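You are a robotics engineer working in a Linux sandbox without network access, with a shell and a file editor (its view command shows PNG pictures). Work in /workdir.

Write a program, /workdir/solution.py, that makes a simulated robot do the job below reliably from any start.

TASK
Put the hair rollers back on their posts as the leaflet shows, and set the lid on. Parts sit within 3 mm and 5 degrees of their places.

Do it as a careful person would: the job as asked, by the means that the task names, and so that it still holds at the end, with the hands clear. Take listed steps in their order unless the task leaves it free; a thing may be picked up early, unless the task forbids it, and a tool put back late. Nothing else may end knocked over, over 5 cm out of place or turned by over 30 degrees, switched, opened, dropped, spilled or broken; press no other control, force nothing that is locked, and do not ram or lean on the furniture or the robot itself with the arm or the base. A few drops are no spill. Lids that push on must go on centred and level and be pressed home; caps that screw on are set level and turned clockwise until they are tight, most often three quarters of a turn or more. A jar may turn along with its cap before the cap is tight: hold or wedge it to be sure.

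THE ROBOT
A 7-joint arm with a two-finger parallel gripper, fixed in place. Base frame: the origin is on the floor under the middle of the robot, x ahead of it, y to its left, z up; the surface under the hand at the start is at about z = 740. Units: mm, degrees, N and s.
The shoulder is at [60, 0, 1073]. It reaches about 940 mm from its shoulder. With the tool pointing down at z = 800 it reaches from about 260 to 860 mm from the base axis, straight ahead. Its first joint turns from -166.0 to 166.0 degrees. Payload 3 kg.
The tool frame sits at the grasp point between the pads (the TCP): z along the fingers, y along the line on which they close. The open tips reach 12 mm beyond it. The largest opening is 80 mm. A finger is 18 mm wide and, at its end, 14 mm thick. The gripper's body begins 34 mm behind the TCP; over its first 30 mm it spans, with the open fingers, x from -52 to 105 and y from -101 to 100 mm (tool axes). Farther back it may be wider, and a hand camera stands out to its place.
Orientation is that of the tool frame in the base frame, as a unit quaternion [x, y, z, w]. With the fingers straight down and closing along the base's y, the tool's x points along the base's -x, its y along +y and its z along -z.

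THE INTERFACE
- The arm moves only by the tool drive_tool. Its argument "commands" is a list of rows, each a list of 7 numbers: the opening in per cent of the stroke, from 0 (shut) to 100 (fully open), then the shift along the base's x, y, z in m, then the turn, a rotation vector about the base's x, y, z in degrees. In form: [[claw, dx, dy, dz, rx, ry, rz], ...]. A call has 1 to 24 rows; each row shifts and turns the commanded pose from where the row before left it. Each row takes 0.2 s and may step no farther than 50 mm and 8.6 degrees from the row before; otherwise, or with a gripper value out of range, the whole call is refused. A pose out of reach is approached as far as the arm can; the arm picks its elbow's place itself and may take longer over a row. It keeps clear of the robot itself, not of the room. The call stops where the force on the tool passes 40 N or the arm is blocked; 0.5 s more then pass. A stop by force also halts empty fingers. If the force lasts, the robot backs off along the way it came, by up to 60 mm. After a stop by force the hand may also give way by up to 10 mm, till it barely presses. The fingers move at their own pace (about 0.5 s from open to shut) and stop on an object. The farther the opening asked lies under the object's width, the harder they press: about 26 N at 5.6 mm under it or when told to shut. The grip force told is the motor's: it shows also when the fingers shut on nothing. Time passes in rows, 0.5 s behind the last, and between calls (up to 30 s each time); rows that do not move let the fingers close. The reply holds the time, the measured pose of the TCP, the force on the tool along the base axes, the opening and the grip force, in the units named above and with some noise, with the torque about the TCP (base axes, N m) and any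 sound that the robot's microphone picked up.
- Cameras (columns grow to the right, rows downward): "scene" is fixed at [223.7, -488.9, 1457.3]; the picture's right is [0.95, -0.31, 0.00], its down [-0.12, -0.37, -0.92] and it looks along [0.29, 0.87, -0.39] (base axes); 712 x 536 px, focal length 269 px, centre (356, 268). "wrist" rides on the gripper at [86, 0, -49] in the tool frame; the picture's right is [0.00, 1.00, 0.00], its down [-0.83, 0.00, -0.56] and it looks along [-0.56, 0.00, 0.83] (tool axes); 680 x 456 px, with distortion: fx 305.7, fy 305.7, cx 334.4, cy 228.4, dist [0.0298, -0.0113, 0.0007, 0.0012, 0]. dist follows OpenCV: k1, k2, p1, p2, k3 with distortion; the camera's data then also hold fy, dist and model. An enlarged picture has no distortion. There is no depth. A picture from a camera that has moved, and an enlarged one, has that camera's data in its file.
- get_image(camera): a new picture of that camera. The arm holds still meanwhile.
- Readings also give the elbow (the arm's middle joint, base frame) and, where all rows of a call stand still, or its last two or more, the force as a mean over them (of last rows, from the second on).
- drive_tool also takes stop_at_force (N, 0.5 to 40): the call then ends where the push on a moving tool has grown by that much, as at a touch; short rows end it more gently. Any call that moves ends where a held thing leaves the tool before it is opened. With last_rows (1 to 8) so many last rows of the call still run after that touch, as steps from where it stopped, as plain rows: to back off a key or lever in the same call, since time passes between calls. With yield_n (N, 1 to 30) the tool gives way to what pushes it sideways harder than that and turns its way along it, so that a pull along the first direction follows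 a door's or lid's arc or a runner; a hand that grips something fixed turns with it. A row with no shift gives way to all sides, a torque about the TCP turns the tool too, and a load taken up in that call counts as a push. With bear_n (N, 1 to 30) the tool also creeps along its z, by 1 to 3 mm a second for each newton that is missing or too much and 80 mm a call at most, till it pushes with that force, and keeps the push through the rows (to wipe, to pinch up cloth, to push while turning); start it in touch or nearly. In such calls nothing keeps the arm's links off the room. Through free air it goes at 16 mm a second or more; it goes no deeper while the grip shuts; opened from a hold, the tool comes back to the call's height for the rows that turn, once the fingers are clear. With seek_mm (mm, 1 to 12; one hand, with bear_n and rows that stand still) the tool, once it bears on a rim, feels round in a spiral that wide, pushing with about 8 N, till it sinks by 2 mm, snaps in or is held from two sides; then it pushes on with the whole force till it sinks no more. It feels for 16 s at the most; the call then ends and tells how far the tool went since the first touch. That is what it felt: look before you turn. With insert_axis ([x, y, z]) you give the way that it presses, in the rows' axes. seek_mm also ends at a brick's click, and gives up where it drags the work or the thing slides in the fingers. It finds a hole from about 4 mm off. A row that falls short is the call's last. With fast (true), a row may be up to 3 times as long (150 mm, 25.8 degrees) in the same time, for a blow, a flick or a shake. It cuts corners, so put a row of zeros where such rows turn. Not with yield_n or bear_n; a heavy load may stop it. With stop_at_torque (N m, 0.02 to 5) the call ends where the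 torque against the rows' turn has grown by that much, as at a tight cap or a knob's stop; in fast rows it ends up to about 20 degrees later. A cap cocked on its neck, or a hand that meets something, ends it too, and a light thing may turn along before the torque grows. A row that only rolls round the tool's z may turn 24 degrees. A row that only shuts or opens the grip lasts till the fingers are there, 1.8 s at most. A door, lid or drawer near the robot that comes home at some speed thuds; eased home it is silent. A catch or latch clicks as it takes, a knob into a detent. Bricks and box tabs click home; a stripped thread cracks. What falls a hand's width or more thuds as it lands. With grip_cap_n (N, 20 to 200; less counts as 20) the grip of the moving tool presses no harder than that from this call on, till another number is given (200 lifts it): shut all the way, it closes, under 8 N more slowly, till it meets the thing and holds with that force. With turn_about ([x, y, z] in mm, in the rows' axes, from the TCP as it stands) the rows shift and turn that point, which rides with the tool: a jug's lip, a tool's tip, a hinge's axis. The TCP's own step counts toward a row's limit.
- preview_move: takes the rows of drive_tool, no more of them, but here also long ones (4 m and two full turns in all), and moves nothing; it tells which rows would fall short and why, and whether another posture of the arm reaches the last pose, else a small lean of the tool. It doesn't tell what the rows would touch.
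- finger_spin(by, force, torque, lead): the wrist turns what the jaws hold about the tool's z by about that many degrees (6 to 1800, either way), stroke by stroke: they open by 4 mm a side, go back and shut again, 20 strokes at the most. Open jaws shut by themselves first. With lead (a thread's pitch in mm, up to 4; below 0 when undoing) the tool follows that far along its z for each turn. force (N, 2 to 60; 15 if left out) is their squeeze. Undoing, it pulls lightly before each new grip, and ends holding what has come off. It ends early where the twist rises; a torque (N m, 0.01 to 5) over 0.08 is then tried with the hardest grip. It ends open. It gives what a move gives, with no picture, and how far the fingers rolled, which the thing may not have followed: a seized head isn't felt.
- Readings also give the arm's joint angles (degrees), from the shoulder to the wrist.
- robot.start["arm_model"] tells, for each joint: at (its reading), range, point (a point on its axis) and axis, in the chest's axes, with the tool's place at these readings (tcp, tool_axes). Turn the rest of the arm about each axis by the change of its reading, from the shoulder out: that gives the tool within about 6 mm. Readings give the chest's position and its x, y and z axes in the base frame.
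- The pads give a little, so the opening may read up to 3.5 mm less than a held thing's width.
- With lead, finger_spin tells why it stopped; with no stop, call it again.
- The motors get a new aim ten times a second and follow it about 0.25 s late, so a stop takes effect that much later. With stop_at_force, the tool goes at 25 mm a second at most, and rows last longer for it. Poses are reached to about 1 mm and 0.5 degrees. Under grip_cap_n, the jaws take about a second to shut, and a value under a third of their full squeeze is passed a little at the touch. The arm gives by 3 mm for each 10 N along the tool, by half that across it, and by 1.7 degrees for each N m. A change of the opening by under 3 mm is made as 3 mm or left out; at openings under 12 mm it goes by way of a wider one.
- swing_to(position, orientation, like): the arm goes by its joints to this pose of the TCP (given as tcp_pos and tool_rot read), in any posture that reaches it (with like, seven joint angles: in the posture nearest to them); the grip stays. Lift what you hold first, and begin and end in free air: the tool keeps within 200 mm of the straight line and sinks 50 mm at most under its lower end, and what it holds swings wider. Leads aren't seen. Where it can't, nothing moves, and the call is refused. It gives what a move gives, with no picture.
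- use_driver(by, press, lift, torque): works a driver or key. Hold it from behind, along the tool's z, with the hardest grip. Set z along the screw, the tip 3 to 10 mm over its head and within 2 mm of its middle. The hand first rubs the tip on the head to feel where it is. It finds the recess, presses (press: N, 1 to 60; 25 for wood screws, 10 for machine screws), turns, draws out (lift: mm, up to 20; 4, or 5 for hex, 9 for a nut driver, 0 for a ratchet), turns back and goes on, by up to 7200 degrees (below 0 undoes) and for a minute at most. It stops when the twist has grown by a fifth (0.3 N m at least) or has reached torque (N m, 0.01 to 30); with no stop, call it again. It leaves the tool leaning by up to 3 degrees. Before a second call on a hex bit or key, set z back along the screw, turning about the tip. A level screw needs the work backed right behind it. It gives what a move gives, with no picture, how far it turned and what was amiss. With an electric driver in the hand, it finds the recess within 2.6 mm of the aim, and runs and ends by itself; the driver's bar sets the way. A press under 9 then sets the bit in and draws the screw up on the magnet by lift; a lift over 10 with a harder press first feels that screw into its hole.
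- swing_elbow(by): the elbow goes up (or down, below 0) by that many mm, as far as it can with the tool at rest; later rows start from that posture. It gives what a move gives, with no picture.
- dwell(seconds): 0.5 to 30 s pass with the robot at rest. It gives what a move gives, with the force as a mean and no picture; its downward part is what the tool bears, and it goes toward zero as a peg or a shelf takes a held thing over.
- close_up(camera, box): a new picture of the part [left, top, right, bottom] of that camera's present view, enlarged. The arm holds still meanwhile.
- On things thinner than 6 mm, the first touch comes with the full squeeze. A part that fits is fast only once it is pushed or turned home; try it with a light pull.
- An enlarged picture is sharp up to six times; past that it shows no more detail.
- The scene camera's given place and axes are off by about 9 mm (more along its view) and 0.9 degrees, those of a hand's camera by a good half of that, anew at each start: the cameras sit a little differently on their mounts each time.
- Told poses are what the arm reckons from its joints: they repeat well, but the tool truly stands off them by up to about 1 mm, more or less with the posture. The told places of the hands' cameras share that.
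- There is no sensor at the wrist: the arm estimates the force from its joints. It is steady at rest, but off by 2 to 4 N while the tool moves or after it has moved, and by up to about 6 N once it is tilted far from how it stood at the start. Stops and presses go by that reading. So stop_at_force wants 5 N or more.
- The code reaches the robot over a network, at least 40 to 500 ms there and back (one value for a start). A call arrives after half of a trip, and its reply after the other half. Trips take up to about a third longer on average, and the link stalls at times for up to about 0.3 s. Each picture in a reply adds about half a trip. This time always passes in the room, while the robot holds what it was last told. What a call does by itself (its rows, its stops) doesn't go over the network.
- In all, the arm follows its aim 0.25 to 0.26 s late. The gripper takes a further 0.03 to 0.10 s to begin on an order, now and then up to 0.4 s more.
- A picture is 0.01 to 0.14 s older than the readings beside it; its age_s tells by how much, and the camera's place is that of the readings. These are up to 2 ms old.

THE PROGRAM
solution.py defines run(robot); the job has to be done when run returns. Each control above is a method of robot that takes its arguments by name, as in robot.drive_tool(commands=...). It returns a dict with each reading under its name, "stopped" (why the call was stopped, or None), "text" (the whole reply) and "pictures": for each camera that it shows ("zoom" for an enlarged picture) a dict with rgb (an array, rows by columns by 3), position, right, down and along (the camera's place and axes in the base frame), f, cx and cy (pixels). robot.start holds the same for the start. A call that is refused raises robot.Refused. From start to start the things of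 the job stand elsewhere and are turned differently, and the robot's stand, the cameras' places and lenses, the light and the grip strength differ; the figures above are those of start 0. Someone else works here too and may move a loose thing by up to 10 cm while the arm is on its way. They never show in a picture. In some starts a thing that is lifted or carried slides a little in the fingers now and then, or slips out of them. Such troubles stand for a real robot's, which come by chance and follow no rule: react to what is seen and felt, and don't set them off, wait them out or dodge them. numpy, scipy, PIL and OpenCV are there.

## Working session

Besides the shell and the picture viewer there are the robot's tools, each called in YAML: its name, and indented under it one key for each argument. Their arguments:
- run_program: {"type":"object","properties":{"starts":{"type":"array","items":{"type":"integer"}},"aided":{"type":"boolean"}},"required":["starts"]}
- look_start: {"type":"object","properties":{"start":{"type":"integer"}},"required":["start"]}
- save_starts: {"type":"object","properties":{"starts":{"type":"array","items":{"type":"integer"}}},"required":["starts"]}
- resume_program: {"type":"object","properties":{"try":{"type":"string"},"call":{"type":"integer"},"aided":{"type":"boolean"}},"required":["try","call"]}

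Start 0 reads:
time: 0.0
tcp_pos: [344.3, 434.7, 1054.8]
tool_rot: [0.0, 1.0, 0.0, -0.001]
force: [0.0, 0.0, 0.0]
torque: [0.0, 0.0, 0.0]
gripper_width: 80.0
grasp_force: 0.0
joint angles: [55.8, -3.7, 0.9, 125.5, 0.2, 58.3, 56.6]
elbow: [94.3, 51.9, 1394.1]
chest position: [-0.0, -0.0, 1072.8]
chest axes: [[1.0, 0.0004, 0.0], [-0.0004, 1.0, 0.0], [0.0, 0.0, 1.0]]
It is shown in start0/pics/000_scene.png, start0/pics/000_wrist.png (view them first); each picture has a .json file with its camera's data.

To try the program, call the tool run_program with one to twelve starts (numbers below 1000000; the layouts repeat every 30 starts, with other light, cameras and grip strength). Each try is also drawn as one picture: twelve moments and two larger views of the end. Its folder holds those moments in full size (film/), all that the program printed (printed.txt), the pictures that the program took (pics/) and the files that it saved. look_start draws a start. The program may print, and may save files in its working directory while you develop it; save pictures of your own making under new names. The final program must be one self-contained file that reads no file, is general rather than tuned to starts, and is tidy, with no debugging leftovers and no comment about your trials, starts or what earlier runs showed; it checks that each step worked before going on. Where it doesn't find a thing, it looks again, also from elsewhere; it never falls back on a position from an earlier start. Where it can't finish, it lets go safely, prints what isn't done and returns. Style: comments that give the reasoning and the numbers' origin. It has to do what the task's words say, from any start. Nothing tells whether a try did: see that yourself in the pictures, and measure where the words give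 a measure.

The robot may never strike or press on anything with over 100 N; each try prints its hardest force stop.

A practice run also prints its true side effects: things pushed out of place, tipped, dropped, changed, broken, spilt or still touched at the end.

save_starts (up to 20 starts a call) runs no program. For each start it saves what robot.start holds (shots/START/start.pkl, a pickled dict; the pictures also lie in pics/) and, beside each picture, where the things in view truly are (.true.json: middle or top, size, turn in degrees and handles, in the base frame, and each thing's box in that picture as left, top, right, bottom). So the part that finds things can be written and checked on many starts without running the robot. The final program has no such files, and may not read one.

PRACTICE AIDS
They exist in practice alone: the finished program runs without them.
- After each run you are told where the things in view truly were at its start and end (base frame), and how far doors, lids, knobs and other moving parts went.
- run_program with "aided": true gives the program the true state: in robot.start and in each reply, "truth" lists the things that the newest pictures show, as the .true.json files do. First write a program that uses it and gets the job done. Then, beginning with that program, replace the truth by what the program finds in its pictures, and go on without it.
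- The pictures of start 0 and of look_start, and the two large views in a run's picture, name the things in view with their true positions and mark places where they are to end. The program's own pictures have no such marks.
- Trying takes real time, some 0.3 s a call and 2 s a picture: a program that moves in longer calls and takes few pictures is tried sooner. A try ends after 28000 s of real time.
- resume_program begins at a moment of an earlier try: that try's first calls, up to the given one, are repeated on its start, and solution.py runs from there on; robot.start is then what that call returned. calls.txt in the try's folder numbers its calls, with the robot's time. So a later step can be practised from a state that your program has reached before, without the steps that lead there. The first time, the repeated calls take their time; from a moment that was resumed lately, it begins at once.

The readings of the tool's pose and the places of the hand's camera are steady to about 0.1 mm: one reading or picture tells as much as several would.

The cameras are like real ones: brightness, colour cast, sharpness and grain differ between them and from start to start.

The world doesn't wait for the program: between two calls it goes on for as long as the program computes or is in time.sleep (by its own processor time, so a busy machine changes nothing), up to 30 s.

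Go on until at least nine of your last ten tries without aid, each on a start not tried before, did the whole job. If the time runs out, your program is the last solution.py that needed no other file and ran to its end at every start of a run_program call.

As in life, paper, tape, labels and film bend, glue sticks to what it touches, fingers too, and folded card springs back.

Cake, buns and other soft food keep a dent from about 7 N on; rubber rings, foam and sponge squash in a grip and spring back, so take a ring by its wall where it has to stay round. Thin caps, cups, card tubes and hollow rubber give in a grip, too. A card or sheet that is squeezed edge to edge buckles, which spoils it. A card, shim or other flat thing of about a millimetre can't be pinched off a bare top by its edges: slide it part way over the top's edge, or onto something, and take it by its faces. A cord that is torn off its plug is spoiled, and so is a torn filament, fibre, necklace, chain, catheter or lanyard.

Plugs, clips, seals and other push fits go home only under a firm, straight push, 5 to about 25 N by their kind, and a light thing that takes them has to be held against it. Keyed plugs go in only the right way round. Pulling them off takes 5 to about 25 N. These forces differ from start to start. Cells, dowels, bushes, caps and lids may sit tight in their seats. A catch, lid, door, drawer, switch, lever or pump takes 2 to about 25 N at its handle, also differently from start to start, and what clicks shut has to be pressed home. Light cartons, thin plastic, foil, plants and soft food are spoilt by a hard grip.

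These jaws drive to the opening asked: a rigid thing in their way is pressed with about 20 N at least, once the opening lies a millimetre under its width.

```bash
cd /workdir; ls -laR . | head -50; cat start0/pics/*.json; nproc; free -g; python3 -c "import cv2, numpy, scipy; print(cv2.__version__, numpy.__version__, scipy.__version__)"
```

```text
.:
total 16
drwxr-xr-x  4 agent agent 4096 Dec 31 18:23 .
drwxr-xr-x 22 root  root  4096 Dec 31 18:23 ..
drwxr-xr-x  2 agent agent 4096 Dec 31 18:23 pics
drwxr-xr-x  3 agent agent 4096 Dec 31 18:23 start0

./pics:
total 8
drwxr-xr-x 2 agent agent 4096 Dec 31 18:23 .
drwxr-xr-x 4 agent agent 4096 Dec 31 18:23 ..

./start0:
total 12
drwxr-xr-x 3 agent agent 4096 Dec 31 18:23 .
drwxr-xr-x 4 agent agent 4096 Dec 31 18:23 ..
drwxr-xr-x 2 agent agent 4096 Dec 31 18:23 pics

./start0/pics:
total 916
drwxr-xr-x 2 agent agent   4096 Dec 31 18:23 .
drwxr-xr-x 3 agent agent   4096 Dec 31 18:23 ..
-rw-r--r-- 1 agent agent    197 Jan  1  1970 000_scene.json
-rw-r--r-- 1 agent agent 524506 Jan  1  1970 000_scene.png
-rw-r--r-- 1 agent agent    273 Jan  1  1970 000_wrist.json
-rw-r--r-- 1 agent agent 390758 Jan  1  1970 000_wrist.png
{"position": [223.7, -488.9, 1457.3], "right": [0.9494, -0.3139, 0.0], "down": [-0.1231, -0.3724, -0.9199], "along": [0.2888, 0.8734, -0.3922], "f": 269.1, "cx": 356.0, "cy": 268.0, "age_s": 0.061}{"position": [258.4, 436.0, 1104.8], "right": [-0.0008, 1.0, -0.0015], "down": [0.8282, 0.0015, 0.5604], "along": [0.5604, -0.0008, -0.8282], "f": 305.7, "cx": 334.4, "cy": 228.4, "fy": 305.7, "dist": [0.0298, -0.0113, 0.0007, 0.0012, 0], "model": "radial", "age_s": 0.028}2
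               total        used        free      shared  buff/cache   available
Mem:               3           0           3           0           0           3
Swap:              0           0           0
4.12.0 2.3.5 1.16.1
```

View /workdir/start0/pics/000_scene.png

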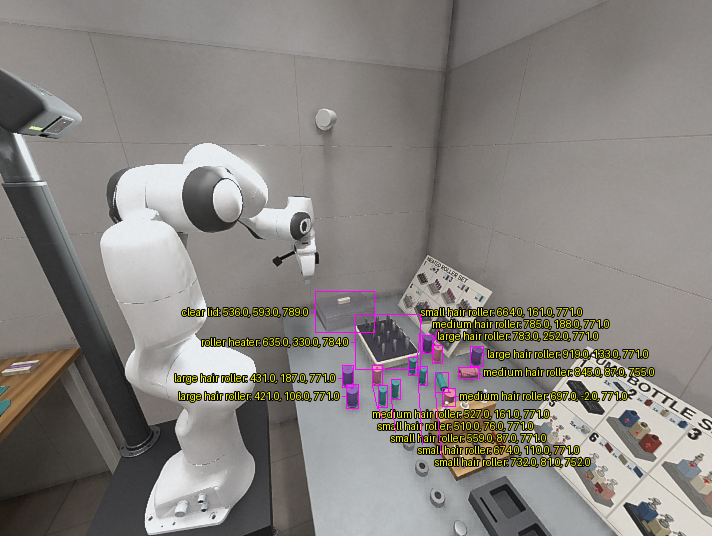

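View /workdir/start0/pics/000_wrist.png

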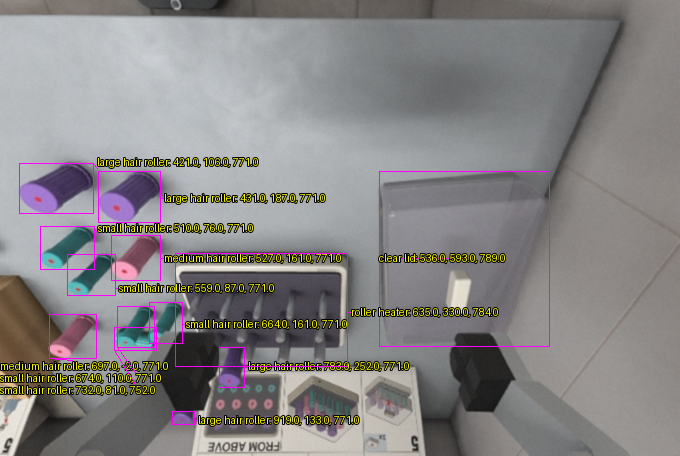

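save_starts:
  starts: [0,1,2,3,4,5,6,7,8,9,10,11,12,13,14]

```text
shots/0: start.pkl, pics/000_scene.true.json, pics/000_wrist.true.json
shots/1: start.pkl, pics/000_scene.true.json, pics/000_wrist.true.json
shots/2: start.pkl, pics/000_scene.true.json, pics/000_wrist.true.json
shots/3: start.pkl, pics/000_scene.true.json, pics/000_wrist.true.json
shots/4: start.pkl, pics/000_scene.true.json, pics/000_wrist.true.json
shots/5: start.pkl, pics/000_scene.true.json, pics/000_wrist.true.json
shots/6: start.pkl, pics/000_scene.true.json, pics/000_wrist.true.json
shots/7: start.pkl, pics/000_scene.true.json, pics/000_wrist.true.json
shots/8: start.pkl, pics/000_scene.true.json, pics/000_wrist.true.json
shots/9: start.pkl, pics/000_scene.true.json, pics/000_wrist.true.json
shots/10: start.pkl, pics/000_scene.true.json, pics/000_wrist.true.json
shots/11: start.pkl, pics/000_scene.true.json, pics/000_wrist.true.json
shots/12: start.pkl, pics/000_scene.true.json, pics/000_wrist.true.json
shots/13: start.pkl, pics/000_scene.true.json, pics/000_wrist.true.json
shots/14: start.pkl, pics/000_scene.true.json, pics/000_wrist.true.json
```

look_start:
  start: 1

```text
time: 0.0
tcp_pos: [477.3, -88.6, 1014.6]
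tool_rot: [0.0, 1.0, 0.001, -0.001]
force: [0.0, 0.0, 0.0]
torque: [0.0, 0.0, 0.0]
gripper_width: 79.9
grasp_force: 0.1
joint angles: [0.3, -17.0, -12.2, 145.6, -4.5, 51.3, -8.5]
elbow: [45.1, -18.1, 1398.9]
chest position: [-0.1, -0.0, 1073.2]
chest axes: [[1.0, 0.0004, 0.0], [-0.0004, 1.0, 0.0], [0.0, 0.0, 1.0]]
pictures: runs/002_start1/pics/000_scene.png, runs/002_start1/pics/000_wrist.png
```

```bash
cd /workdir; cat shots/0/pics/000_scene.true.json; echo; python3 -c "
import pickle
d=pickle.load(open('shots/0/start.pkl','rb'))
for k,v in d.items():
    if k=='pictures':
        for c,p in v.items():
            print(c,{a:(b.shape if a=='rgb' else b) for a,b in p.items()})
    else: print(k,v)
"; ls -R shots/0 runs
```

```text
{"time_s": 0.0, "things": [{"name": "large hair roller", "centre": [431.0, 187.0, 771.0], "size": [38.0, 36.0, 62.0], "yaw": 70.0, "tilt": 0, "foot_top_z": [740.0, 802.0], "box": [342, 365, 353, 387]}, {"name": "large hair roller", "centre": [421.0, 106.0, 771.0], "size": [38.0, 36.0, 62.0], "yaw": 81.0, "tilt": 0, "foot_top_z": [740.0, 802.0], "box": [346, 384, 358, 408]}, {"name": "large hair roller", "centre": [783.0, 252.0, 771.0], "size": [38.0, 36.0, 62.0], "yaw": 91.0, "tilt": 0, "foot_top_z": [740.0, 802.0], "box": [422, 335, 433, 353]}, {"name": "large hair roller", "centre": [919.0, 133.0, 771.0], "size": [38.0, 36.0, 62.0], "yaw": 117.0, "tilt": 0, "foot_top_z": [740.0, 802.0], "box": [470, 346, 483, 366]}, {"name": "medium hair roller", "centre": [527.0, 161.0, 771.0], "size": [32.0, 30.0, 62.0], "yaw": 72.0, "tilt": 0, "foot_top_z": [740.0, 802.0], "box": [372, 365, 382, 385]}, {"name": "medium hair roller", "centre": [697.0, -2.0, 771.0], "size": [32.0, 30.0, 62.0], "yaw": 77.0, "tilt": 0, "foot_top_z": [740.0, 802.0], "box":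 [442, 388, 455, 406]}, {"name": "medium hair roller", "centre": [785.0, 188.0, 771.0], "size": [32.0, 30.0, 62.0], "yaw": 118.0, "tilt": 0, "foot_top_z": [740.0, 802.0], "box": [432, 345, 442, 363]}, {"name": "medium hair roller", "centre": [845.0, 87.0, 755.0], "size": [32.0, 30.0, 62.0], "yaw": 80.0, "tilt": 90, "foot_top_z": [740.0, 770.0], "box": [458, 367, 479, 378]}, {"name": "small hair roller", "centre": [510.0, 76.0, 771.0], "size": [26.0, 25.0, 62.0], "yaw": 99.0, "tilt": 0, "foot_top_z": [740.0, 802.0], "box": [378, 385, 387, 407]}, {"name": "small hair roller", "centre": [664.0, 161.0, 771.0], "size": [26.0, 25.0, 62.0], "yaw": 93.0, "tilt": 0, "foot_top_z": [740.0, 802.0], "box": [408, 357, 417, 375]}, {"name": "small hair roller", "centre": [559.0, 87.0, 771.0], "size": [26.0, 25.0, 62.0], "yaw": 99.0, "tilt": 0, "foot_top_z": [740.0, 802.0], "box": [391, 379, 400, 399]}, {"name": "small hair roller", "centre": [674.0, 110.0, 771.0], "size": [26.0, 25.0, 62.0], "yaw": 59.0, "tilt": 0, "foot_top_z": [740.0, 802.0], "box": [418, 366, 427, 385]}, {"name": "small hair roller", "centre": [732.0, 81.0, 752.0], "size": [26.0, 25.0, 62.0], "yaw": -18.0, "tilt": 90, "foot_top_z": [740.0, 765.0], "box": [435, 372, 448, 392]}, {"name": "clear lid", "centre": [536.0, 593.0, 789.0], "size": [241.0, 177.0, 98.0], "yaw": 6.0, "tilt": 0, "foot_top_z": [740.0, 838.0], "box": [315, 291, 374, 332]}, {"name": "roller heater", "centre": [635.0, 330.0, 784.0], "size": [250.0, 186.0, 89.0], "yaw": -90.0, "tilt": 0, "foot_top_z": [740.0, 829.0], "box": [355, 314, 420, 369]}]}
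stopped None
text time: 0.0
tcp_pos: [344.3, 434.7, 1054.8]
tool_rot: [0.0, 1.0, 0.0, -0.001]
force: [0.0, 0.0, 0.0]
torque: [0.0, 0.0, 0.0]
gripper_width: 80.0
grasp_force: 0.0
joint angles: [55.8, -3.7, 0.9, 125.5, 0.2, 58.3, 56.6]
elbow: [94.3, 51.9, 1394.1]
chest position: [-0.0, -0.0, 1072.8]
chest axes: [[1.0, 0.0004, 0.0], [-0.0004, 1.0, 0.0], [0.0, 0.0, 1.0]]
time 0.0
tcp_pos [344.3, 434.7, 1054.8]
tool_rot [0.0, 1.0, 0.0, -0.001]
force [0.0, 0.0, 0.0]
torque [0.0, 0.0, 0.0]
gripper_width 80.0
grasp_force 0.0
joint angles [55.8, -3.7, 0.9, 125.5, 0.2, 58.3, 56.6]
elbow [94.3, 51.9, 1394.1]
chest position [-0.0, -0.0, 1072.8]
chest axes [[1.0, 0.0004, 0.0], [-0.0004, 1.0, 0.0], [0.0, 0.0, 1.0]]
scene {'position': array([ 223.7, -488.9, 1457.3]), 'right': array([ 0.9494, -0.3139,  0.    ]), 'down': array([-0.1231, -0.3724, -0.9199]), 'along': array([ 0.2888,  0.8734, -0.3922]), 'f': 269.1, 'cx': 356.0, 'cy': 268.0, 'age_s': 0.061, 'rgb': (536, 712, 3)}
wrist {'position': array([ 258.4,  436. , 1104.8]), 'right': array([-8.0e-04,  1.0e+00, -1.5e-03]), 'down': array([0.8282, 0.0015, 0.5604]), 'along': array([ 5.604e-01, -8.000e-04, -8.282e-01]), 'f': 305.7, 'cx': 334.4, 'cy': 228.4, 'fy': 305.7, 'dist': array([ 0.0298, -0.0113,  0.0007,  0.0012,  0.    ]), 'model': 'radial', 'age_s': 0.028, 'rgb': (456, 680, 3)}
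arm_model {'at': [55.85, -3.73, 0.89, 125.49, 0.19, 58.32, 56.64], 'range': [[-164.0, 164.0], [-99.0, 99.0], [-164.0, 164.0], [6.0, 174.0], [-164.0, 164.0], [-33.0, 179.0], [-209.0, 119.0]], 'point': [[60.0, 0.0, 0.0], [60.0, 0.0, 0.0], [48.5, -17.0, 315.3], [93.6, 51.8, 320.7], [296.6, 361.1, 188.8], [296.6, 361.1, 188.8], [344.8, 434.6, 81.6]], 'axis': [[0.0, 0.0, 1.0], [-0.8275, 0.5614, 0.0], [-0.0365, -0.0538, 0.9979], [-0.8361, 0.5485, -0.001], [0.4668, 0.7107, -0.5263], [-0.8352, 0.55, 0.0019], [-0.0023, 0.0, -1.0]], 'slides': [False, False, False, False, False, False, False], 'tcp': [344.6, 434.6, -18.4], 'tool_axes': [[-1.0, 0.0001, 0.0023], [0.0001, 1.0, -0.0001], [-0.0023, 0.0, -1.0]]}
runs:
002_start1

runs/002_start1:
pics

runs/002_start1/pics:
000_scene.json
000_scene.png
000_wrist.json
000_wrist.png

shots/0:
pics
start.pkl

shots/0/pics:
000_scene.json
000_scene.png
000_scene.true.json
000_wrist.json
000_wrist.png
000_wrist.true.json
```

View /workdir/runs/002_start1/pics/000_scene.png

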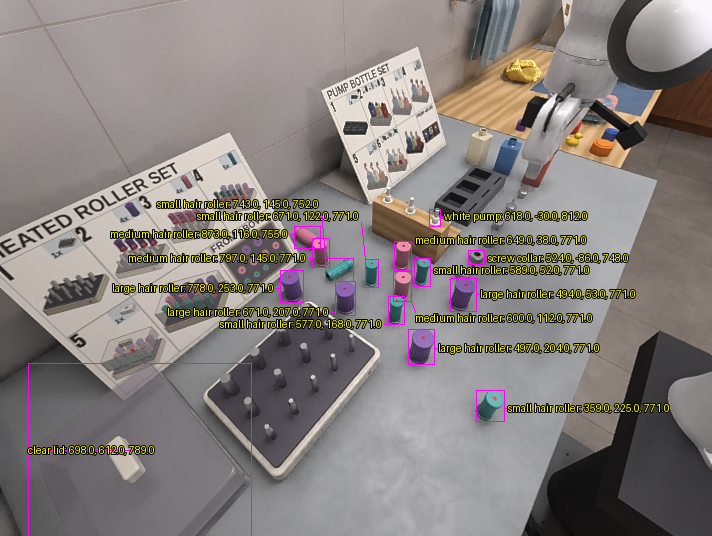

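View /workdir/runs/002_start1/pics/000_wrist.png

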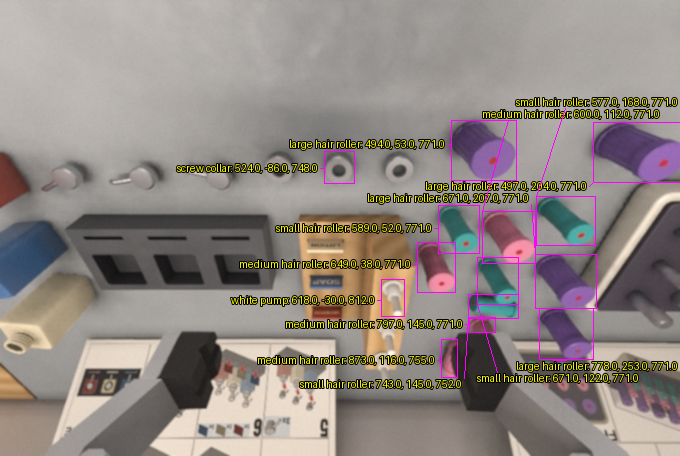

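save_starts:
  starts: [15,16,17,18,19,20,21,22,23,24,25,26,27,28,29]

```text
shots/15: start.pkl, pics/000_scene.true.json, pics/000_wrist.true.json
shots/16: start.pkl, pics/000_scene.true.json, pics/000_wrist.true.json
shots/17: start.pkl, pics/000_scene.true.json, pics/000_wrist.true.json
shots/18: start.pkl, pics/000_scene.true.json, pics/000_wrist.true.json
shots/19: start.pkl, pics/000_scene.true.json, pics/000_wrist.true.json
shots/20: start.pkl, pics/000_scene.true.json, pics/000_wrist.true.json
shots/21: start.pkl, pics/000_scene.true.json, pics/000_wrist.true.json
shots/22: start.pkl, pics/000_scene.true.json, pics/000_wrist.true.json
shots/23: start.pkl, pics/000_scene.true.json, pics/000_wrist.true.json
shots/24: start.pkl, pics/000_scene.true.json, pics/000_wrist.true.json
shots/25: start.pkl, pics/000_scene.true.json, pics/000_wrist.true.json
shots/26: start.pkl, pics/000_scene.true.json, pics/000_wrist.true.json
shots/27: start.pkl, pics/000_scene.true.json, pics/000_wrist.true.json
shots/28: start.pkl, pics/000_scene.true.json, pics/000_wrist.true.json
shots/29: start.pkl, pics/000_scene.true.json, pics/000_wrist.true.json
```

```bash
cd /workdir; mkdir -p v; cat > sheet.py <<'E'
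import pickle, numpy as np, cv2, json
for g in range(5):
    rows=[]
    for r in range(3):
        row=[]
        for s in (g*6+r*2, g*6+r*2+1):
            d=pickle.load(open(f'shots/{s}/start.pkl','rb'))
            a=d['pictures']['scene']['rgb'][:,:,::-1].copy()
            a=cv2.resize(a,(712,536))
            cv2.putText(a,str(s),(5,25),0,1,(0,255,255),2)
            row.append(a)
        rows.append(np.hstack(row))
    cv2.imwrite(f'v/scene{g}.png',np.vstack(rows))
for s in range(30):
    d=pickle.load(open(f'shots/{s}/start.pkl','rb'))
    sc=d['pictures']['scene']; w=d['pictures']['wrist']
    print(s,d['tcp_pos'],d['tool_rot'],d['chest position'],sc['position'],sc['f'],sc['rgb'].shape,w['f'],w['rgb'].shape,w.get('dist'),w['position']-d['tcp_pos'])
E
python3 sheet.py
cat > truths.py <<'E'
import json
def things(s):
    out={}
    for c in ('scene','wrist'):
        for t in json.load(open(f'shots/{s}/pics/000_{c}.true.json'))['things']:
            out[(t['name'],tuple(t['centre']))]=t
    return list(out.values())
if __name__=='__main__':
  for s in range(30):
    T=things(s)
    print('--',s, {n:sum(t['name'].startswith(n) for t in T) for n in ('large','medium','small')})
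    for t in T:
        if 'hair' not in t['name'] or t['tilt']>0: print('   ',t['name'],t['centre'],t['size'],t['yaw'],t['tilt'],t['foot_top_z'])
E
python3 truths.py
```

```text
0 [344.3, 434.7, 1054.8] [0.0, 1.0, 0.0, -0.001] [-0.0, -0.0, 1072.8] [ 223.7 -488.9 1457.3] 269.1 (536, 712, 3) 305.7 (456, 680, 3) [ 0.0298 -0.0113  0.0007  0.0012  0.    ] [-85.9   1.3  50. ]
1 [477.3, -88.6, 1014.6] [0.0, 1.0, 0.001, -0.001] [-0.1, -0.0, 1073.2] [ 405.3  493.3 1292.7] 334.3 (536, 712, 3) 305.7 (456, 680, 3) [ 0.0298 -0.0113  0.0007  0.0012  0.    ] [-85.9  -1.2  50. ]
2 [356.1, 356.5, 1029.1] [0.001, 1.0, 0.0, 0.0] [-0.1, 0.0, 1072.9] [ 399.5  494.6 1290.7] 238.6 (536, 712, 3) 305.7 (456, 680, 3) [ 0.0298 -0.0113  0.0007  0.0012  0.    ] [-84.5  -0.8  50.1]
3 [188.1, 350.1, 1091.5] [0.0, 1.0, 0.0, 0.0] [0.1, 0.1, 1073.0] [ 397.8  641.7 1292.9] 275.0 (536, 712, 3) 305.7 (456, 680, 3) [ 0.0298 -0.0113  0.0007  0.0012  0.    ] [-86.6  -1.4  48.7]
4 [247.9, 360.7, 1002.3] [0.0, 1.0, 0.0, 0.0] [0.1, 0.0, 1073.0] [ 403.   497.1 1450.3] 362.6 (536, 712, 3) 305.7 (456, 680, 3) [ 0.0298 -0.0113  0.0007  0.0012  0.    ] [-85.   -0.3  49.5]
5 [448.0, -60.6, 1089.4] [0.001, 1.0, 0.0, -0.001] [-0.2, -0.0, 1073.0] [ 222.5  492.9 1451.9] 332.8 (536, 712, 3) 305.7 (456, 680, 3) [ 0.0298 -0.0113  0.0007  0.0012  0.    ] [-86.7   1.4  49.3]
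6 [203.3, 386.1, 1071.7] [-0.001, 1.0, 0.0, 0.0] [-0.1, -0.1, 1072.9] [ 220.1 -489.3 1455.5] 286.5 (536, 712, 3) 305.7 (456, 680, 3) [ 0.0298 -0.0113  0.0007  0.0012  0.    ] [-87.    1.2  50.1]
7 [293.9, 340.1, 1005.3] [0.0, 1.0, 0.0, 0.001] [-0.1, -0.1, 1072.9] [ 221.3  645.2 1290.5] 256.6 (536, 712, 3) 305.7 (456, 680, 3) [ 0.0298 -0.0113  0.0007  0.0012  0.    ] [-87.6   0.2  49.7]
8 [370.5, 90.1, 1103.7] [0.0, 1.0, 0.0, 0.0] [-0.1, -0.1, 1073.3] [ 403.8  641.6 1293.6] 286.9 (536, 712, 3) 305.7 (456, 680, 3) [ 0.0298 -0.0113  0.0007  0.0012  0.    ] [-84.6   0.4  50. ]
9 [409.1, 382.5, 1002.2] [-0.001, 1.0, 0.0, 0.0] [0.1, 0.0, 1073.1] [ 221.5 -491.4 1452.9] 330.2 (536, 712, 3) 305.7 (456, 680, 3) [ 0.0298 -0.0113  0.0007  0.0012  0.    ] [-86.6  -1.6  50. ]
10 [332.1, 368.7, 1091.6] [0.0, 1.0, -0.001, 0.0] [-0.1, 0.1, 1073.0] [ 399.4  641.9 1292.4] 270.0 (536, 712, 3) 305.7 (456, 680, 3) [ 0.0298 -0.0113  0.0007  0.0012  0.    ] [-85.3   1.1  50. ]
11 [468.3, 268.5, 1089.1] [-0.001, 1.0, 0.0, 0.0] [0.0, -0.1, 1072.9] [ 224.5  492.5 1293. ] 329.1 (536, 712, 3) 305.7 (456, 680, 3) [ 0.0298 -0.0113  0.0007  0.0012  0.    ] [-84.8  -0.5  49.8]
12 [450.6, 178.6, 1057.6] [0.003, 1.0, 0.001, 0.0] [-0.1, -0.0, 1073.2] [ 401.8  642.8 1452. ] 322.2 (536, 712, 3) 305.7 (456, 680, 3) [ 0.0298 -0.0113  0.0007  0.0012  0.    ] [-85.2  -0.8  50.1]
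13 [255.1, 431.3, 1064.9] [0.001, 1.0, 0.0, -0.002] [-0.2, 0.1, 1073.1] [ 398.6  495.4 1450.5] 260.8 (536, 712, 3) 305.7 (456, 680, 3) [ 0.0298 -0.0113  0.0007  0.0012  0.    ] [-86.9   0.1  49.9]
14 [431.0, -83.9, 1099.8] [0.0, 1.0, 0.0, 0.0] [-0.1, 0.1, 1073.0] [  58.1  497.4 1452.8] 335.9 (536, 712, 3) 305.7 (456, 680, 3) [ 0.0298 -0.0113  0.0007  0.0012  0.    ] [-86.8  -1.5  50.1]
15 [365.1, 137.7, 1073.3] [0.0, 1.0, 0.0, 0.0] [-0.0, 0.1, 1072.9] [ 401.1  643.6 1451.2] 324.4 (536, 712, 3) 305.7 (456, 680, 3) [ 0.0298 -0.0113  0.0007  0.0012  0.    ] [-85.2  -0.8  49.6]
16 [424.3, 235.1, 1044.7] [0.0, 1.0, 0.0, 0.0] [-0.1, -0.0, 1073.1] [ 402.5 -491.3 1453.2] 313.6 (536, 712, 3) 305.7 (456, 680, 3) [ 0.0298 -0.0113  0.0007  0.0012  0.    ] [-85.5  -1.1  49.8]
17 [-179.0, 335.3, 1044.2] [0.0, 1.0, 0.0, 0.0] [-0.1, -0.1, 1073.0] [  48.5  502.2 1449.8] 277.7 (536, 712, 3) 305.7 (456, 680, 3) [ 0.0298 -0.0113  0.0007  0.0012  0.    ] [-83.4  -0.5  44.5]
18 [409.9, 307.9, 1027.8] [-0.001, 1.0, 0.0, 0.0] [-0.0, 0.2, 1073.0] [ 225.  -492.1 1453.7] 352.4 (536, 712, 3) 305.7 (456, 680, 3) [ 0.0298 -0.0113  0.0007  0.0012  0.    ] [-84.6   1.   50.1]
19 [407.6, 362.4, 1092.5] [0.0, 1.0, 0.0, 0.0] [-0.2, -0.0, 1073.1] [ 406.2  644.  1292.9] 281.1 (536, 712, 3) 305.7 (456, 680, 3) [ 0.0298 -0.0113  0.0007  0.0012  0.    ] [-85.1  -0.5  49.2]
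20 [456.3, -177.3, 1013.4] [0.0, 1.0, 0.0, 0.0] [0.1, -0.1, 1073.1] [  54.4  491.6 1453.7] 339.8 (536, 712, 3) 305.7 (456, 680, 3) [ 0.0298 -0.0113  0.0007  0.0012  0.    ] [-87.3  -0.7  50.1]
21 [347.4, 438.8, 1079.8] [-0.001, 1.0, 0.0, 0.0] [0.1, -0.1, 1072.9] [ 222.7 -488.  1458.7] 284.1 (536, 712, 3) 305.7 (456, 680, 3) [ 0.0298 -0.0113  0.0007  0.0012  0.    ] [-84.9   0.9  49.9]
22 [407.0, 333.9, 1043.2] [-0.001, 1.0, 0.001, 0.001] [0.1, 0.1, 1073.1] [  53.4 -488.3 1458.5] 279.0 (536, 712, 3) 305.7 (456, 680, 3) [ 0.0298 -0.0113  0.0007  0.0012  0.    ] [-85.2   0.7  49.7]
23 [521.0, 204.5, 1039.5] [-0.005, 1.0, -0.001, 0.0] [0.1, 0.0, 1073.0] [ 223.3  647.3 1450.2] 240.9 (536, 712, 3) 305.7 (456, 680, 3) [ 0.0298 -0.0113  0.0007  0.0012  0.    ] [-85.2  -1.5  49.6]
24 [461.2, 5.8, 1065.5] [0.001, 1.0, 0.001, -0.001] [-0.1, 0.1, 1072.9] [  59.6  500.2 1453.8] 266.1 (536, 712, 3) 305.7 (456, 680, 3) [ 0.0298 -0.0113  0.0007  0.0012  0.    ] [-84.9   0.9  50.1]
25 [375.5, -166.7, 1025.2] [0.001, 1.0, 0.001, -0.001] [0.0, 0.1, 1073.0] [  56.4  495.8 1452.1] 325.0 (536, 712, 3) 305.7 (456, 680, 3) [ 0.0298 -0.0113  0.0007  0.0012  0.    ] [-87.1  -0.4  49.7]
26 [424.5, 315.6, 995.8] [0.0, 1.0, 0.0, 0.0] [-0.1, -0.1, 1072.9] [  59.1 -495.2 1454.8] 274.7 (536, 712, 3) 305.7 (456, 680, 3) [ 0.0298 -0.0113  0.0007  0.0012  0.    ] [-86.4   1.   49.5]
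27 [362.1, 322.8, 1020.7] [-0.001, 1.0, 0.0, 0.0] [-0.0, 0.0, 1073.1] [ 404.3  496.7 1290.7] 276.8 (536, 712, 3) 305.7 (456, 680, 3) [ 0.0298 -0.0113  0.0007  0.0012  0.    ] [-86.4  -1.2  49.8]
28 [444.1, 124.5, 1026.7] [0.001, 1.0, 0.0, 0.0] [0.1, -0.1, 1072.9] [ 226.3  494.3 1292.8] 340.5 (536, 712, 3) 305.7 (456, 680, 3) [ 0.0298 -0.0113  0.0007  0.0012  0.    ] [-85.2  -0.5  49.4]
29 [427.4, 19.1, 1006.4] [0.001, 1.0, 0.0, 0.001] [-0.0, -0.1, 1073.1] [ 399.6  493.  1451.6] 278.3 (536, 712, 3) 305.7 (456, 680, 3) [ 0.0298 -0.0113  0.0007  0.0012  0.    ] [-85.    0.8  49.5]
-- 0 {'large': 4, 'medium': 4, 'small': 5}
    medium hair roller [845.0, 87.0, 755.0] [32.0, 30.0, 62.0] 80.0 90 [740.0, 770.0]
    small hair roller [732.0, 81.0, 752.0] [26.0, 25.0, 62.0] -18.0 90 [740.0, 765.0]
    clear lid [536.0, 593.0, 789.0] [241.0, 177.0, 98.0] 6.0 0 [740.0, 838.0]
    roller heater [635.0, 330.0, 784.0] [250.0, 186.0, 89.0] -90.0 0 [740.0, 829.0]
-- 1 {'large': 4, 'medium': 4, 'small': 5}
    medium hair roller [873.0, 116.0, 755.0] [32.0, 30.0, 62.0] 88.0 90 [740.0, 770.0]
    small hair roller [743.0, 145.0, 752.0] [26.0, 25.0, 62.0] -11.0 90 [740.0, 765.0]
    clear lid [698.0, 612.0, 789.0] [241.0, 177.0, 98.0] -1.0 0 [740.0, 838.0]
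    white pump [618.0, -30.0, 812.0] [22.0, 22.0, 124.0] 90.0 0 [750.0, 874.0]
    screw collar [524.0, -86.0, 748.0] [31.0, 31.0, 16.0] 90.0 0 [740.0, 756.0]
-- 2 {'large': 4, 'medium': 4, 'small': 5}
    medium hair roller [832.0, 58.0, 755.0] [32.0, 30.0, 62.0] 117.0 90 [740.0, 770.0]
    small hair roller [724.0, 171.0, 752.0] [26.0, 25.0, 62.0] -19.0 90 [740.0, 765.0]
    clear lid [519.0, 613.0, 789.0] [241.0, 177.0, 98.0] -1.0 0 [740.0, 838.0]
    roller heater [635.0, 380.0, 784.0] [250.0, 186.0, 89.0] -90.0 0 [740.0, 829.0]
-- 3 {'large': 4, 'medium': 4, 'small': 5}
    medium hair roller [777.0, 108.0, 755.0] [32.0, 30.0, 62.0] 117.0 90 [740.0, 770.0]
    small hair roller [727.0, 218.0, 752.0] [26.0, 25.0, 62.0] 0.0 90 [740.0, 765.0]
    clear lid [591.0, 669.0, 789.0] [241.0, 177.0, 98.0] 1.0 0 [740.0, 838.0]
-- 4 {'large': 4, 'medium': 4, 'small': 5}
    medium hair roller [783.0, -7.0, 755.0] [32.0, 30.0, 62.0] 89.0 90 [740.0, 770.0]
    small hair roller [768.0, 142.0, 752.0] [26.0, 25.0, 62.0] 16.0 90 [740.0, 765.0]
    clear lid [618.0, 578.0, 789.0] [241.0, 177.0, 98.0] -1.0 0 [740.0, 838.0]
-- 5 {'large': 4, 'medium': 4, 'small': 5}
    medium hair roller [834.0, 68.0, 755.0] [32.0, 30.0, 62.0] 71.0 90 [740.0, 770.0]
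    small hair roller [717.0, 161.0, 752.0] [26.0, 25.0, 62.0] 21.0 90 [740.0, 765.0]
    clear lid [629.0, 638.0, 789.0] [241.0, 177.0, 98.0] -8.0 0 [740.0, 838.0]
    white pump [618.0, -30.0, 812.0] [22.0, 22.0, 124.0] 90.0 0 [750.0, 874.0]
    screw collar [524.0, -86.0, 748.0] [31.0, 31.0, 16.0] 90.0 0 [740.0, 756.0]
-- 6 {'large': 4, 'medium': 4, 'small': 5}
    medium hair roller [789.0, 50.0, 755.0] [32.0, 30.0, 62.0] 94.0 90 [740.0, 770.0]
    small hair roller [677.0, 126.0, 752.0] [26.0, 25.0, 62.0] 23.0 90 [740.0, 765.0]
    clear lid [665.0, 652.0, 789.0] [241.0, 177.0, 98.0] 2.0 0 [740.0, 838.0]
-- 7 {'large': 4, 'medium': 4, 'small': 5}
    medium hair roller [702.0, 353.0, 755.0] [32.0, 30.0, 62.0] 138.0 90 [740.0, 770.0]
    small hair roller [672.0, 422.0, 752.0] [26.0, 25.0, 62.0] 66.0 90 [740.0, 765.0]
    clear lid [251.0, 702.0, 789.0] [241.0, 177.0, 98.0] 50.0 0 [740.0, 838.0]
    roller heater [428.0, 541.0, 784.0] [250.0, 186.0, 89.0] -45.0 0 [740.0, 829.0]
-- 8 {'large': 4, 'medium': 4, 'small': 5}
    medium hair roller [884.0, 140.0, 755.0] [32.0, 30.0, 62.0] 95.0 90 [740.0, 770.0]
    small hair roller [728.0, 197.0, 752.0] [26.0, 25.0, 62.0] -13.0 90 [740.0, 765.0]
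    clear lid [644.0, 688.0, 789.0] [241.0, 177.0, 98.0] -3.0 0 [740.0, 838.0]
    white pump [618.0, 20.0, 812.0] [22.0, 22.0, 124.0] 90.0 0 [750.0, 874.0]
    screw collar [524.0, 30.0, 748.0] [31.0, 31.0, 16.0] 90.0 0 [740.0, 756.0]
-- 9 {'large': 4, 'medium': 4, 'small': 5}
    medium hair roller [809.0, 93.0, 755.0] [32.0, 30.0, 62.0] 74.0 90 [740.0, 770.0]
    small hair roller [716.0, 216.0, 752.0] [26.0, 25.0, 62.0] -5.0 90 [740.0, 765.0]
    clear lid [624.0, 687.0, 789.0] [241.0, 177.0, 98.0] -1.0 0 [740.0, 838.0]
    roller heater [635.0, 430.0, 784.0] [250.0, 186.0, 89.0] -90.0 0 [740.0, 829.0]
    screw collar [524.0, 30.0, 748.0] [31.0, 31.0, 16.0] 90.0 0 [740.0, 756.0]
-- 10 {'large': 4, 'medium': 4, 'small': 5}
    medium hair roller [830.0, 90.0, 755.0] [32.0, 30.0, 62.0] 83.0 90 [740.0, 770.0]
    small hair roller [690.0, 225.0, 752.0] [26.0, 25.0, 62.0] 5.0 90 [740.0, 765.0]
    clear lid [621.0, 713.0, 789.0] [241.0, 177.0, 98.0] 0.0 0 [740.0, 838.0]
-- 11 {'large': 4, 'medium': 4, 'small': 5}
    medium hair roller [706.0, 39.0, 755.0] [32.0, 30.0, 62.0] 94.0 90 [740.0, 770.0]
    small hair roller [719.0, 174.0, 752.0] [26.0, 25.0, 62.0] -11.0 90 [740.0, 765.0]
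    clear lid [639.0, 639.0, 789.0] [241.0, 177.0, 98.0] -3.0 0 [740.0, 838.0]
    roller heater [635.0, 380.0, 784.0] [250.0, 186.0, 89.0] -90.0 0 [740.0, 829.0]
    white pump [618.0, -30.0, 812.0] [22.0, 22.0, 124.0] 90.0 0 [750.0, 874.0]
-- 12 {'large': 4, 'medium': 4, 'small': 5}
    medium hair roller [778.0, 101.0, 755.0] [32.0, 30.0, 62.0] 83.0 90 [740.0, 770.0]
    small hair roller [728.0, 218.0, 752.0] [26.0, 25.0, 62.0] 7.0 90 [740.0, 765.0]
    clear lid [623.0, 702.0, 789.0] [241.0, 177.0, 98.0] 2.0 0 [740.0, 838.0]
    white pump [618.0, 20.0, 812.0] [22.0, 22.0, 124.0] 90.0 0 [750.0, 874.0]
    screw collar [524.0, 30.0, 748.0] [31.0, 31.0, 16.0] 90.0 0 [740.0, 756.0]
-- 13 {'large': 4, 'medium': 4, 'small': 5}
    medium hair roller [790.0, -12.0, 755.0] [32.0, 30.0, 62.0] 111.0 90 [740.0, 770.0]
    small hair roller [649.0, 52.0, 752.0] [26.0, 25.0, 62.0] 19.0 90 [740.0, 765.0]
    clear lid [632.0, 567.0, 789.0] [241.0, 177.0, 98.0] 4.0 0 [740.0, 838.0]
-- 14 {'large': 4, 'medium': 4, 'small': 5}
    medium hair roller [867.0, 148.0, 755.0] [32.0, 30.0, 62.0] 101.0 90 [740.0, 770.0]
    small hair roller [732.0, 176.0, 752.0] [26.0, 25.0, 62.0] 7.0 90 [740.0, 765.0]
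    clear lid [594.0, 689.0, 789.0] [241.0, 177.0, 98.0] 5.0 0 [740.0, 838.0]
    white pump [618.0, 20.0, 812.0] [22.0, 22.0, 124.0] 90.0 0 [750.0, 874.0]
    screw collar [524.0, -102.0, 748.0] [31.0, 31.0, 16.0] 90.0 0 [740.0, 756.0]
-- 15 {'large': 4, 'medium': 4, 'small': 5}
    medium hair roller [751.0, 172.0, 755.0] [32.0, 30.0, 62.0] 61.0 90 [740.0, 770.0]
    small hair roller [729.0, 268.0, 752.0] [26.0, 25.0, 62.0] 1.0 90 [740.0, 765.0]
    clear lid [573.0, 741.0, 789.0] [241.0, 177.0, 98.0] 3.0 0 [740.0, 838.0]
    white pump [618.0, 70.0, 812.0] [22.0, 22.0, 124.0] 90.0 0 [750.0, 874.0]
    screw collar [524.0, 80.0, 748.0] [31.0, 31.0, 16.0] 90.0 0 [740.0, 756.0]
-- 16 {'large': 4, 'medium': 4, 'small': 5}
    medium hair roller [760.0, 0.0, 755.0] [32.0, 30.0, 62.0] 114.0 90 [740.0, 770.0]
    small hair roller [683.0, 59.0, 752.0] [26.0, 25.0, 62.0] -6.0 90 [740.0, 765.0]
    clear lid [661.0, 588.0, 789.0] [241.0, 177.0, 98.0] -2.0 0 [740.0, 838.0]
    roller heater [635.0, 330.0, 784.0] [250.0, 186.0, 89.0] -90.0 0 [740.0, 829.0]
    white pump [618.0, -80.0, 812.0] [22.0, 22.0, 124.0] 90.0 0 [750.0, 874.0]
-- 17 {'large': 4, 'medium': 4, 'small': 5}
    medium hair roller [403.0, 761.0, 755.0] [32.0, 30.0, 62.0] -173.0 90 [740.0, 770.0]
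    small hair roller [290.0, 721.0, 752.0] [26.0, 25.0, 62.0] 81.0 90 [740.0, 765.0]
    clear lid [-185.0, 633.0, 789.0] [241.0, 177.0, 98.0] 80.0 0 [740.0, 838.0]
-- 18 {'large': 4, 'medium': 4, 'small': 5}
    medium hair roller [878.0, 109.0, 755.0] [32.0, 30.0, 62.0] 64.0 90 [740.0, 770.0]
    small hair roller [732.0, 133.0, 752.0] [26.0, 25.0, 62.0] 10.0 90 [740.0, 765.0]
    clear lid [578.0, 590.0, 789.0] [241.0, 177.0, 98.0] 9.0 0 [740.0, 838.0]
    roller heater [635.0, 330.0, 784.0] [250.0, 186.0, 89.0] -90.0 0 [740.0, 829.0]
-- 19 {'large': 4, 'medium': 4, 'small': 5}
    medium hair roller [855.0, 111.0, 755.0] [32.0, 30.0, 62.0] 112.0 90 [740.0, 770.0]
    small hair roller [714.0, 226.0, 752.0] [26.0, 25.0, 62.0] -7.0 90 [740.0, 765.0]
    clear lid [631.0, 688.0, 789.0] [241.0, 177.0, 98.0] -11.0 0 [740.0, 838.0]
    roller heater [635.0, 430.0, 784.0] [250.0, 186.0, 89.0] -90.0 0 [740.0, 829.0]
-- 20 {'large': 4, 'medium': 4, 'small': 5}
    medium hair roller [792.0, 45.0, 755.0] [32.0, 30.0, 62.0] 124.0 90 [740.0, 770.0]
    small hair roller [718.0, 126.0, 752.0] [26.0, 25.0, 62.0] -20.0 90 [740.0, 765.0]
    clear lid [656.0, 604.0, 789.0] [241.0, 177.0, 98.0] -1.0 0 [740.0, 838.0]
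    white pump [618.0, -80.0, 812.0] [22.0, 22.0, 124.0] 90.0 0 [750.0, 874.0]
    screw collar [524.0, -202.0, 748.0] [31.0, 31.0, 16.0] 90.0 0 [740.0, 756.0]
-- 21 {'large': 4, 'medium': 4, 'small': 5}
    medium hair roller [873.0, 152.0, 755.0] [32.0, 30.0, 62.0] 93.0 90 [740.0, 770.0]
    small hair roller [744.0, 210.0, 752.0] [26.0, 25.0, 62.0] -7.0 90 [740.0, 765.0]
    clear lid [644.0, 672.0, 789.0] [241.0, 177.0, 98.0] -5.0 0 [740.0, 838.0]
    roller heater [635.0, 430.0, 784.0] [250.0, 186.0, 89.0] -90.0 0 [740.0, 829.0]
-- 22 {'large': 4, 'medium': 4, 'small': 5}
    medium hair roller [778.0, -11.0, 755.0] [32.0, 30.0, 62.0] 88.0 90 [740.0, 770.0]
    small hair roller [686.0, 56.0, 752.0] [26.0, 25.0, 62.0] 12.0 90 [740.0, 765.0]
    clear lid [663.0, 573.0, 789.0] [241.0, 177.0, 98.0] 0.0 0 [740.0, 838.0]
    roller heater [635.0, 330.0, 784.0] [250.0, 186.0, 89.0] -90.0 0 [740.0, 829.0]
-- 23 {'large': 4, 'medium': 4, 'small': 5}
    medium hair roller [733.0, 558.0, 755.0] [32.0, 30.0, 62.0] 127.0 90 [740.0, 770.0]
    small hair roller [572.0, 527.0, 752.0] [26.0, 25.0, 62.0] 45.0 90 [740.0, 765.0]
    clear lid [170.0, 803.0, 789.0] [241.0, 177.0, 98.0] 40.0 0 [740.0, 838.0]
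    white pump [635.0, 310.0, 812.0] [22.0, 22.0, 124.0] 135.0 0 [750.0, 874.0]
    screw collar [561.0, 250.0, 748.0] [31.0, 31.0, 16.0] 135.0 0 [740.0, 756.0]
-- 24 {'large': 4, 'medium': 4, 'small': 5}
    medium hair roller [851.0, 16.0, 755.0] [32.0, 30.0, 62.0] 71.0 90 [740.0, 770.0]
    small hair roller [721.0, 145.0, 752.0] [26.0, 25.0, 62.0] -17.0 90 [740.0, 765.0]
    clear lid [668.0, 595.0, 789.0] [241.0, 177.0, 98.0] -1.0 0 [740.0, 838.0]
    white pump [618.0, -80.0, 812.0] [22.0, 22.0, 124.0] 90.0 0 [750.0, 874.0]
    screw collar [524.0, -70.0, 748.0] [31.0, 31.0, 16.0] 90.0 0 [740.0, 756.0]
-- 25 {'large': 4, 'medium': 4, 'small': 5}
    medium hair roller [816.0, 0.0, 755.0] [32.0, 30.0, 62.0] 102.0 90 [740.0, 770.0]
    small hair roller [730.0, 148.0, 752.0] [26.0, 25.0, 62.0] -22.0 90 [740.0, 765.0]
    clear lid [651.0, 603.0, 789.0] [241.0, 177.0, 98.0] -2.0 0 [740.0, 838.0]
    screw collar [524.0, -136.0, 748.0] [31.0, 31.0, 16.0] 90.0 0 [740.0, 756.0]
    screw collar [524.0, -202.0, 748.0] [31.0, 31.0, 16.0] 90.0 0 [740.0, 756.0]
-- 26 {'large': 4, 'medium': 4, 'small': 5}
    medium hair roller [776.0, 97.0, 755.0] [32.0, 30.0, 62.0] 109.0 90 [740.0, 770.0]
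    small hair roller [734.0, 192.0, 752.0] [26.0, 25.0, 62.0] 20.0 90 [740.0, 765.0]
    clear lid [637.0, 679.0, 789.0] [241.0, 177.0, 98.0] -10.0 0 [740.0, 838.0]
    roller heater [635.0, 430.0, 784.0] [250.0, 186.0, 89.0] -90.0 0 [740.0, 829.0]
    screw collar [524.0, 30.0, 748.0] [31.0, 31.0, 16.0] 90.0 0 [740.0, 756.0]
-- 27 {'large': 4, 'medium': 4, 'small': 5}
    medium hair roller [818.0, 38.0, 755.0] [32.0, 30.0, 62.0] 121.0 90 [740.0, 770.0]
    small hair roller [730.0, 143.0, 752.0] [26.0, 25.0, 62.0] -20.0 90 [740.0, 765.0]
    clear lid [673.0, 641.0, 789.0] [241.0, 177.0, 98.0] 4.0 0 [740.0, 838.0]
    roller heater [635.0, 380.0, 784.0] [250.0, 186.0, 89.0] -90.0 0 [740.0, 829.0]
-- 28 {'large': 4, 'medium': 4, 'small': 5}
    medium hair roller [673.0, 131.0, 755.0] [32.0, 30.0, 62.0] 93.0 90 [740.0, 770.0]
    small hair roller [717.0, 252.0, 752.0] [26.0, 25.0, 62.0] 2.0 90 [740.0, 765.0]
    clear lid [582.0, 689.0, 789.0] [241.0, 177.0, 98.0] 6.0 0 [740.0, 838.0]
    white pump [618.0, 20.0, 812.0] [22.0, 22.0, 124.0] 90.0 0 [750.0, 874.0]
    screw collar [524.0, 30.0, 748.0] [31.0, 31.0, 16.0] 90.0 0 [740.0, 756.0]
-- 29 {'large': 4, 'medium': 4, 'small': 5}
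    medium hair roller [743.0, -23.0, 755.0] [32.0, 30.0, 62.0] 100.0 90 [740.0, 770.0]
    small hair roller [717.0, 105.0, 752.0] [26.0, 25.0, 62.0] 12.0 90 [740.0, 765.0]
    clear lid [682.0, 567.0, 789.0] [241.0, 177.0, 98.0] 0.0 0 [740.0, 838.0]
    white pump [618.0, -80.0, 812.0] [22.0, 22.0, 124.0] 90.0 0 [750.0, 874.0]
    screw collar [524.0, -70.0, 748.0] [31.0, 31.0, 16.0] 90.0 0 [740.0, 756.0]
```

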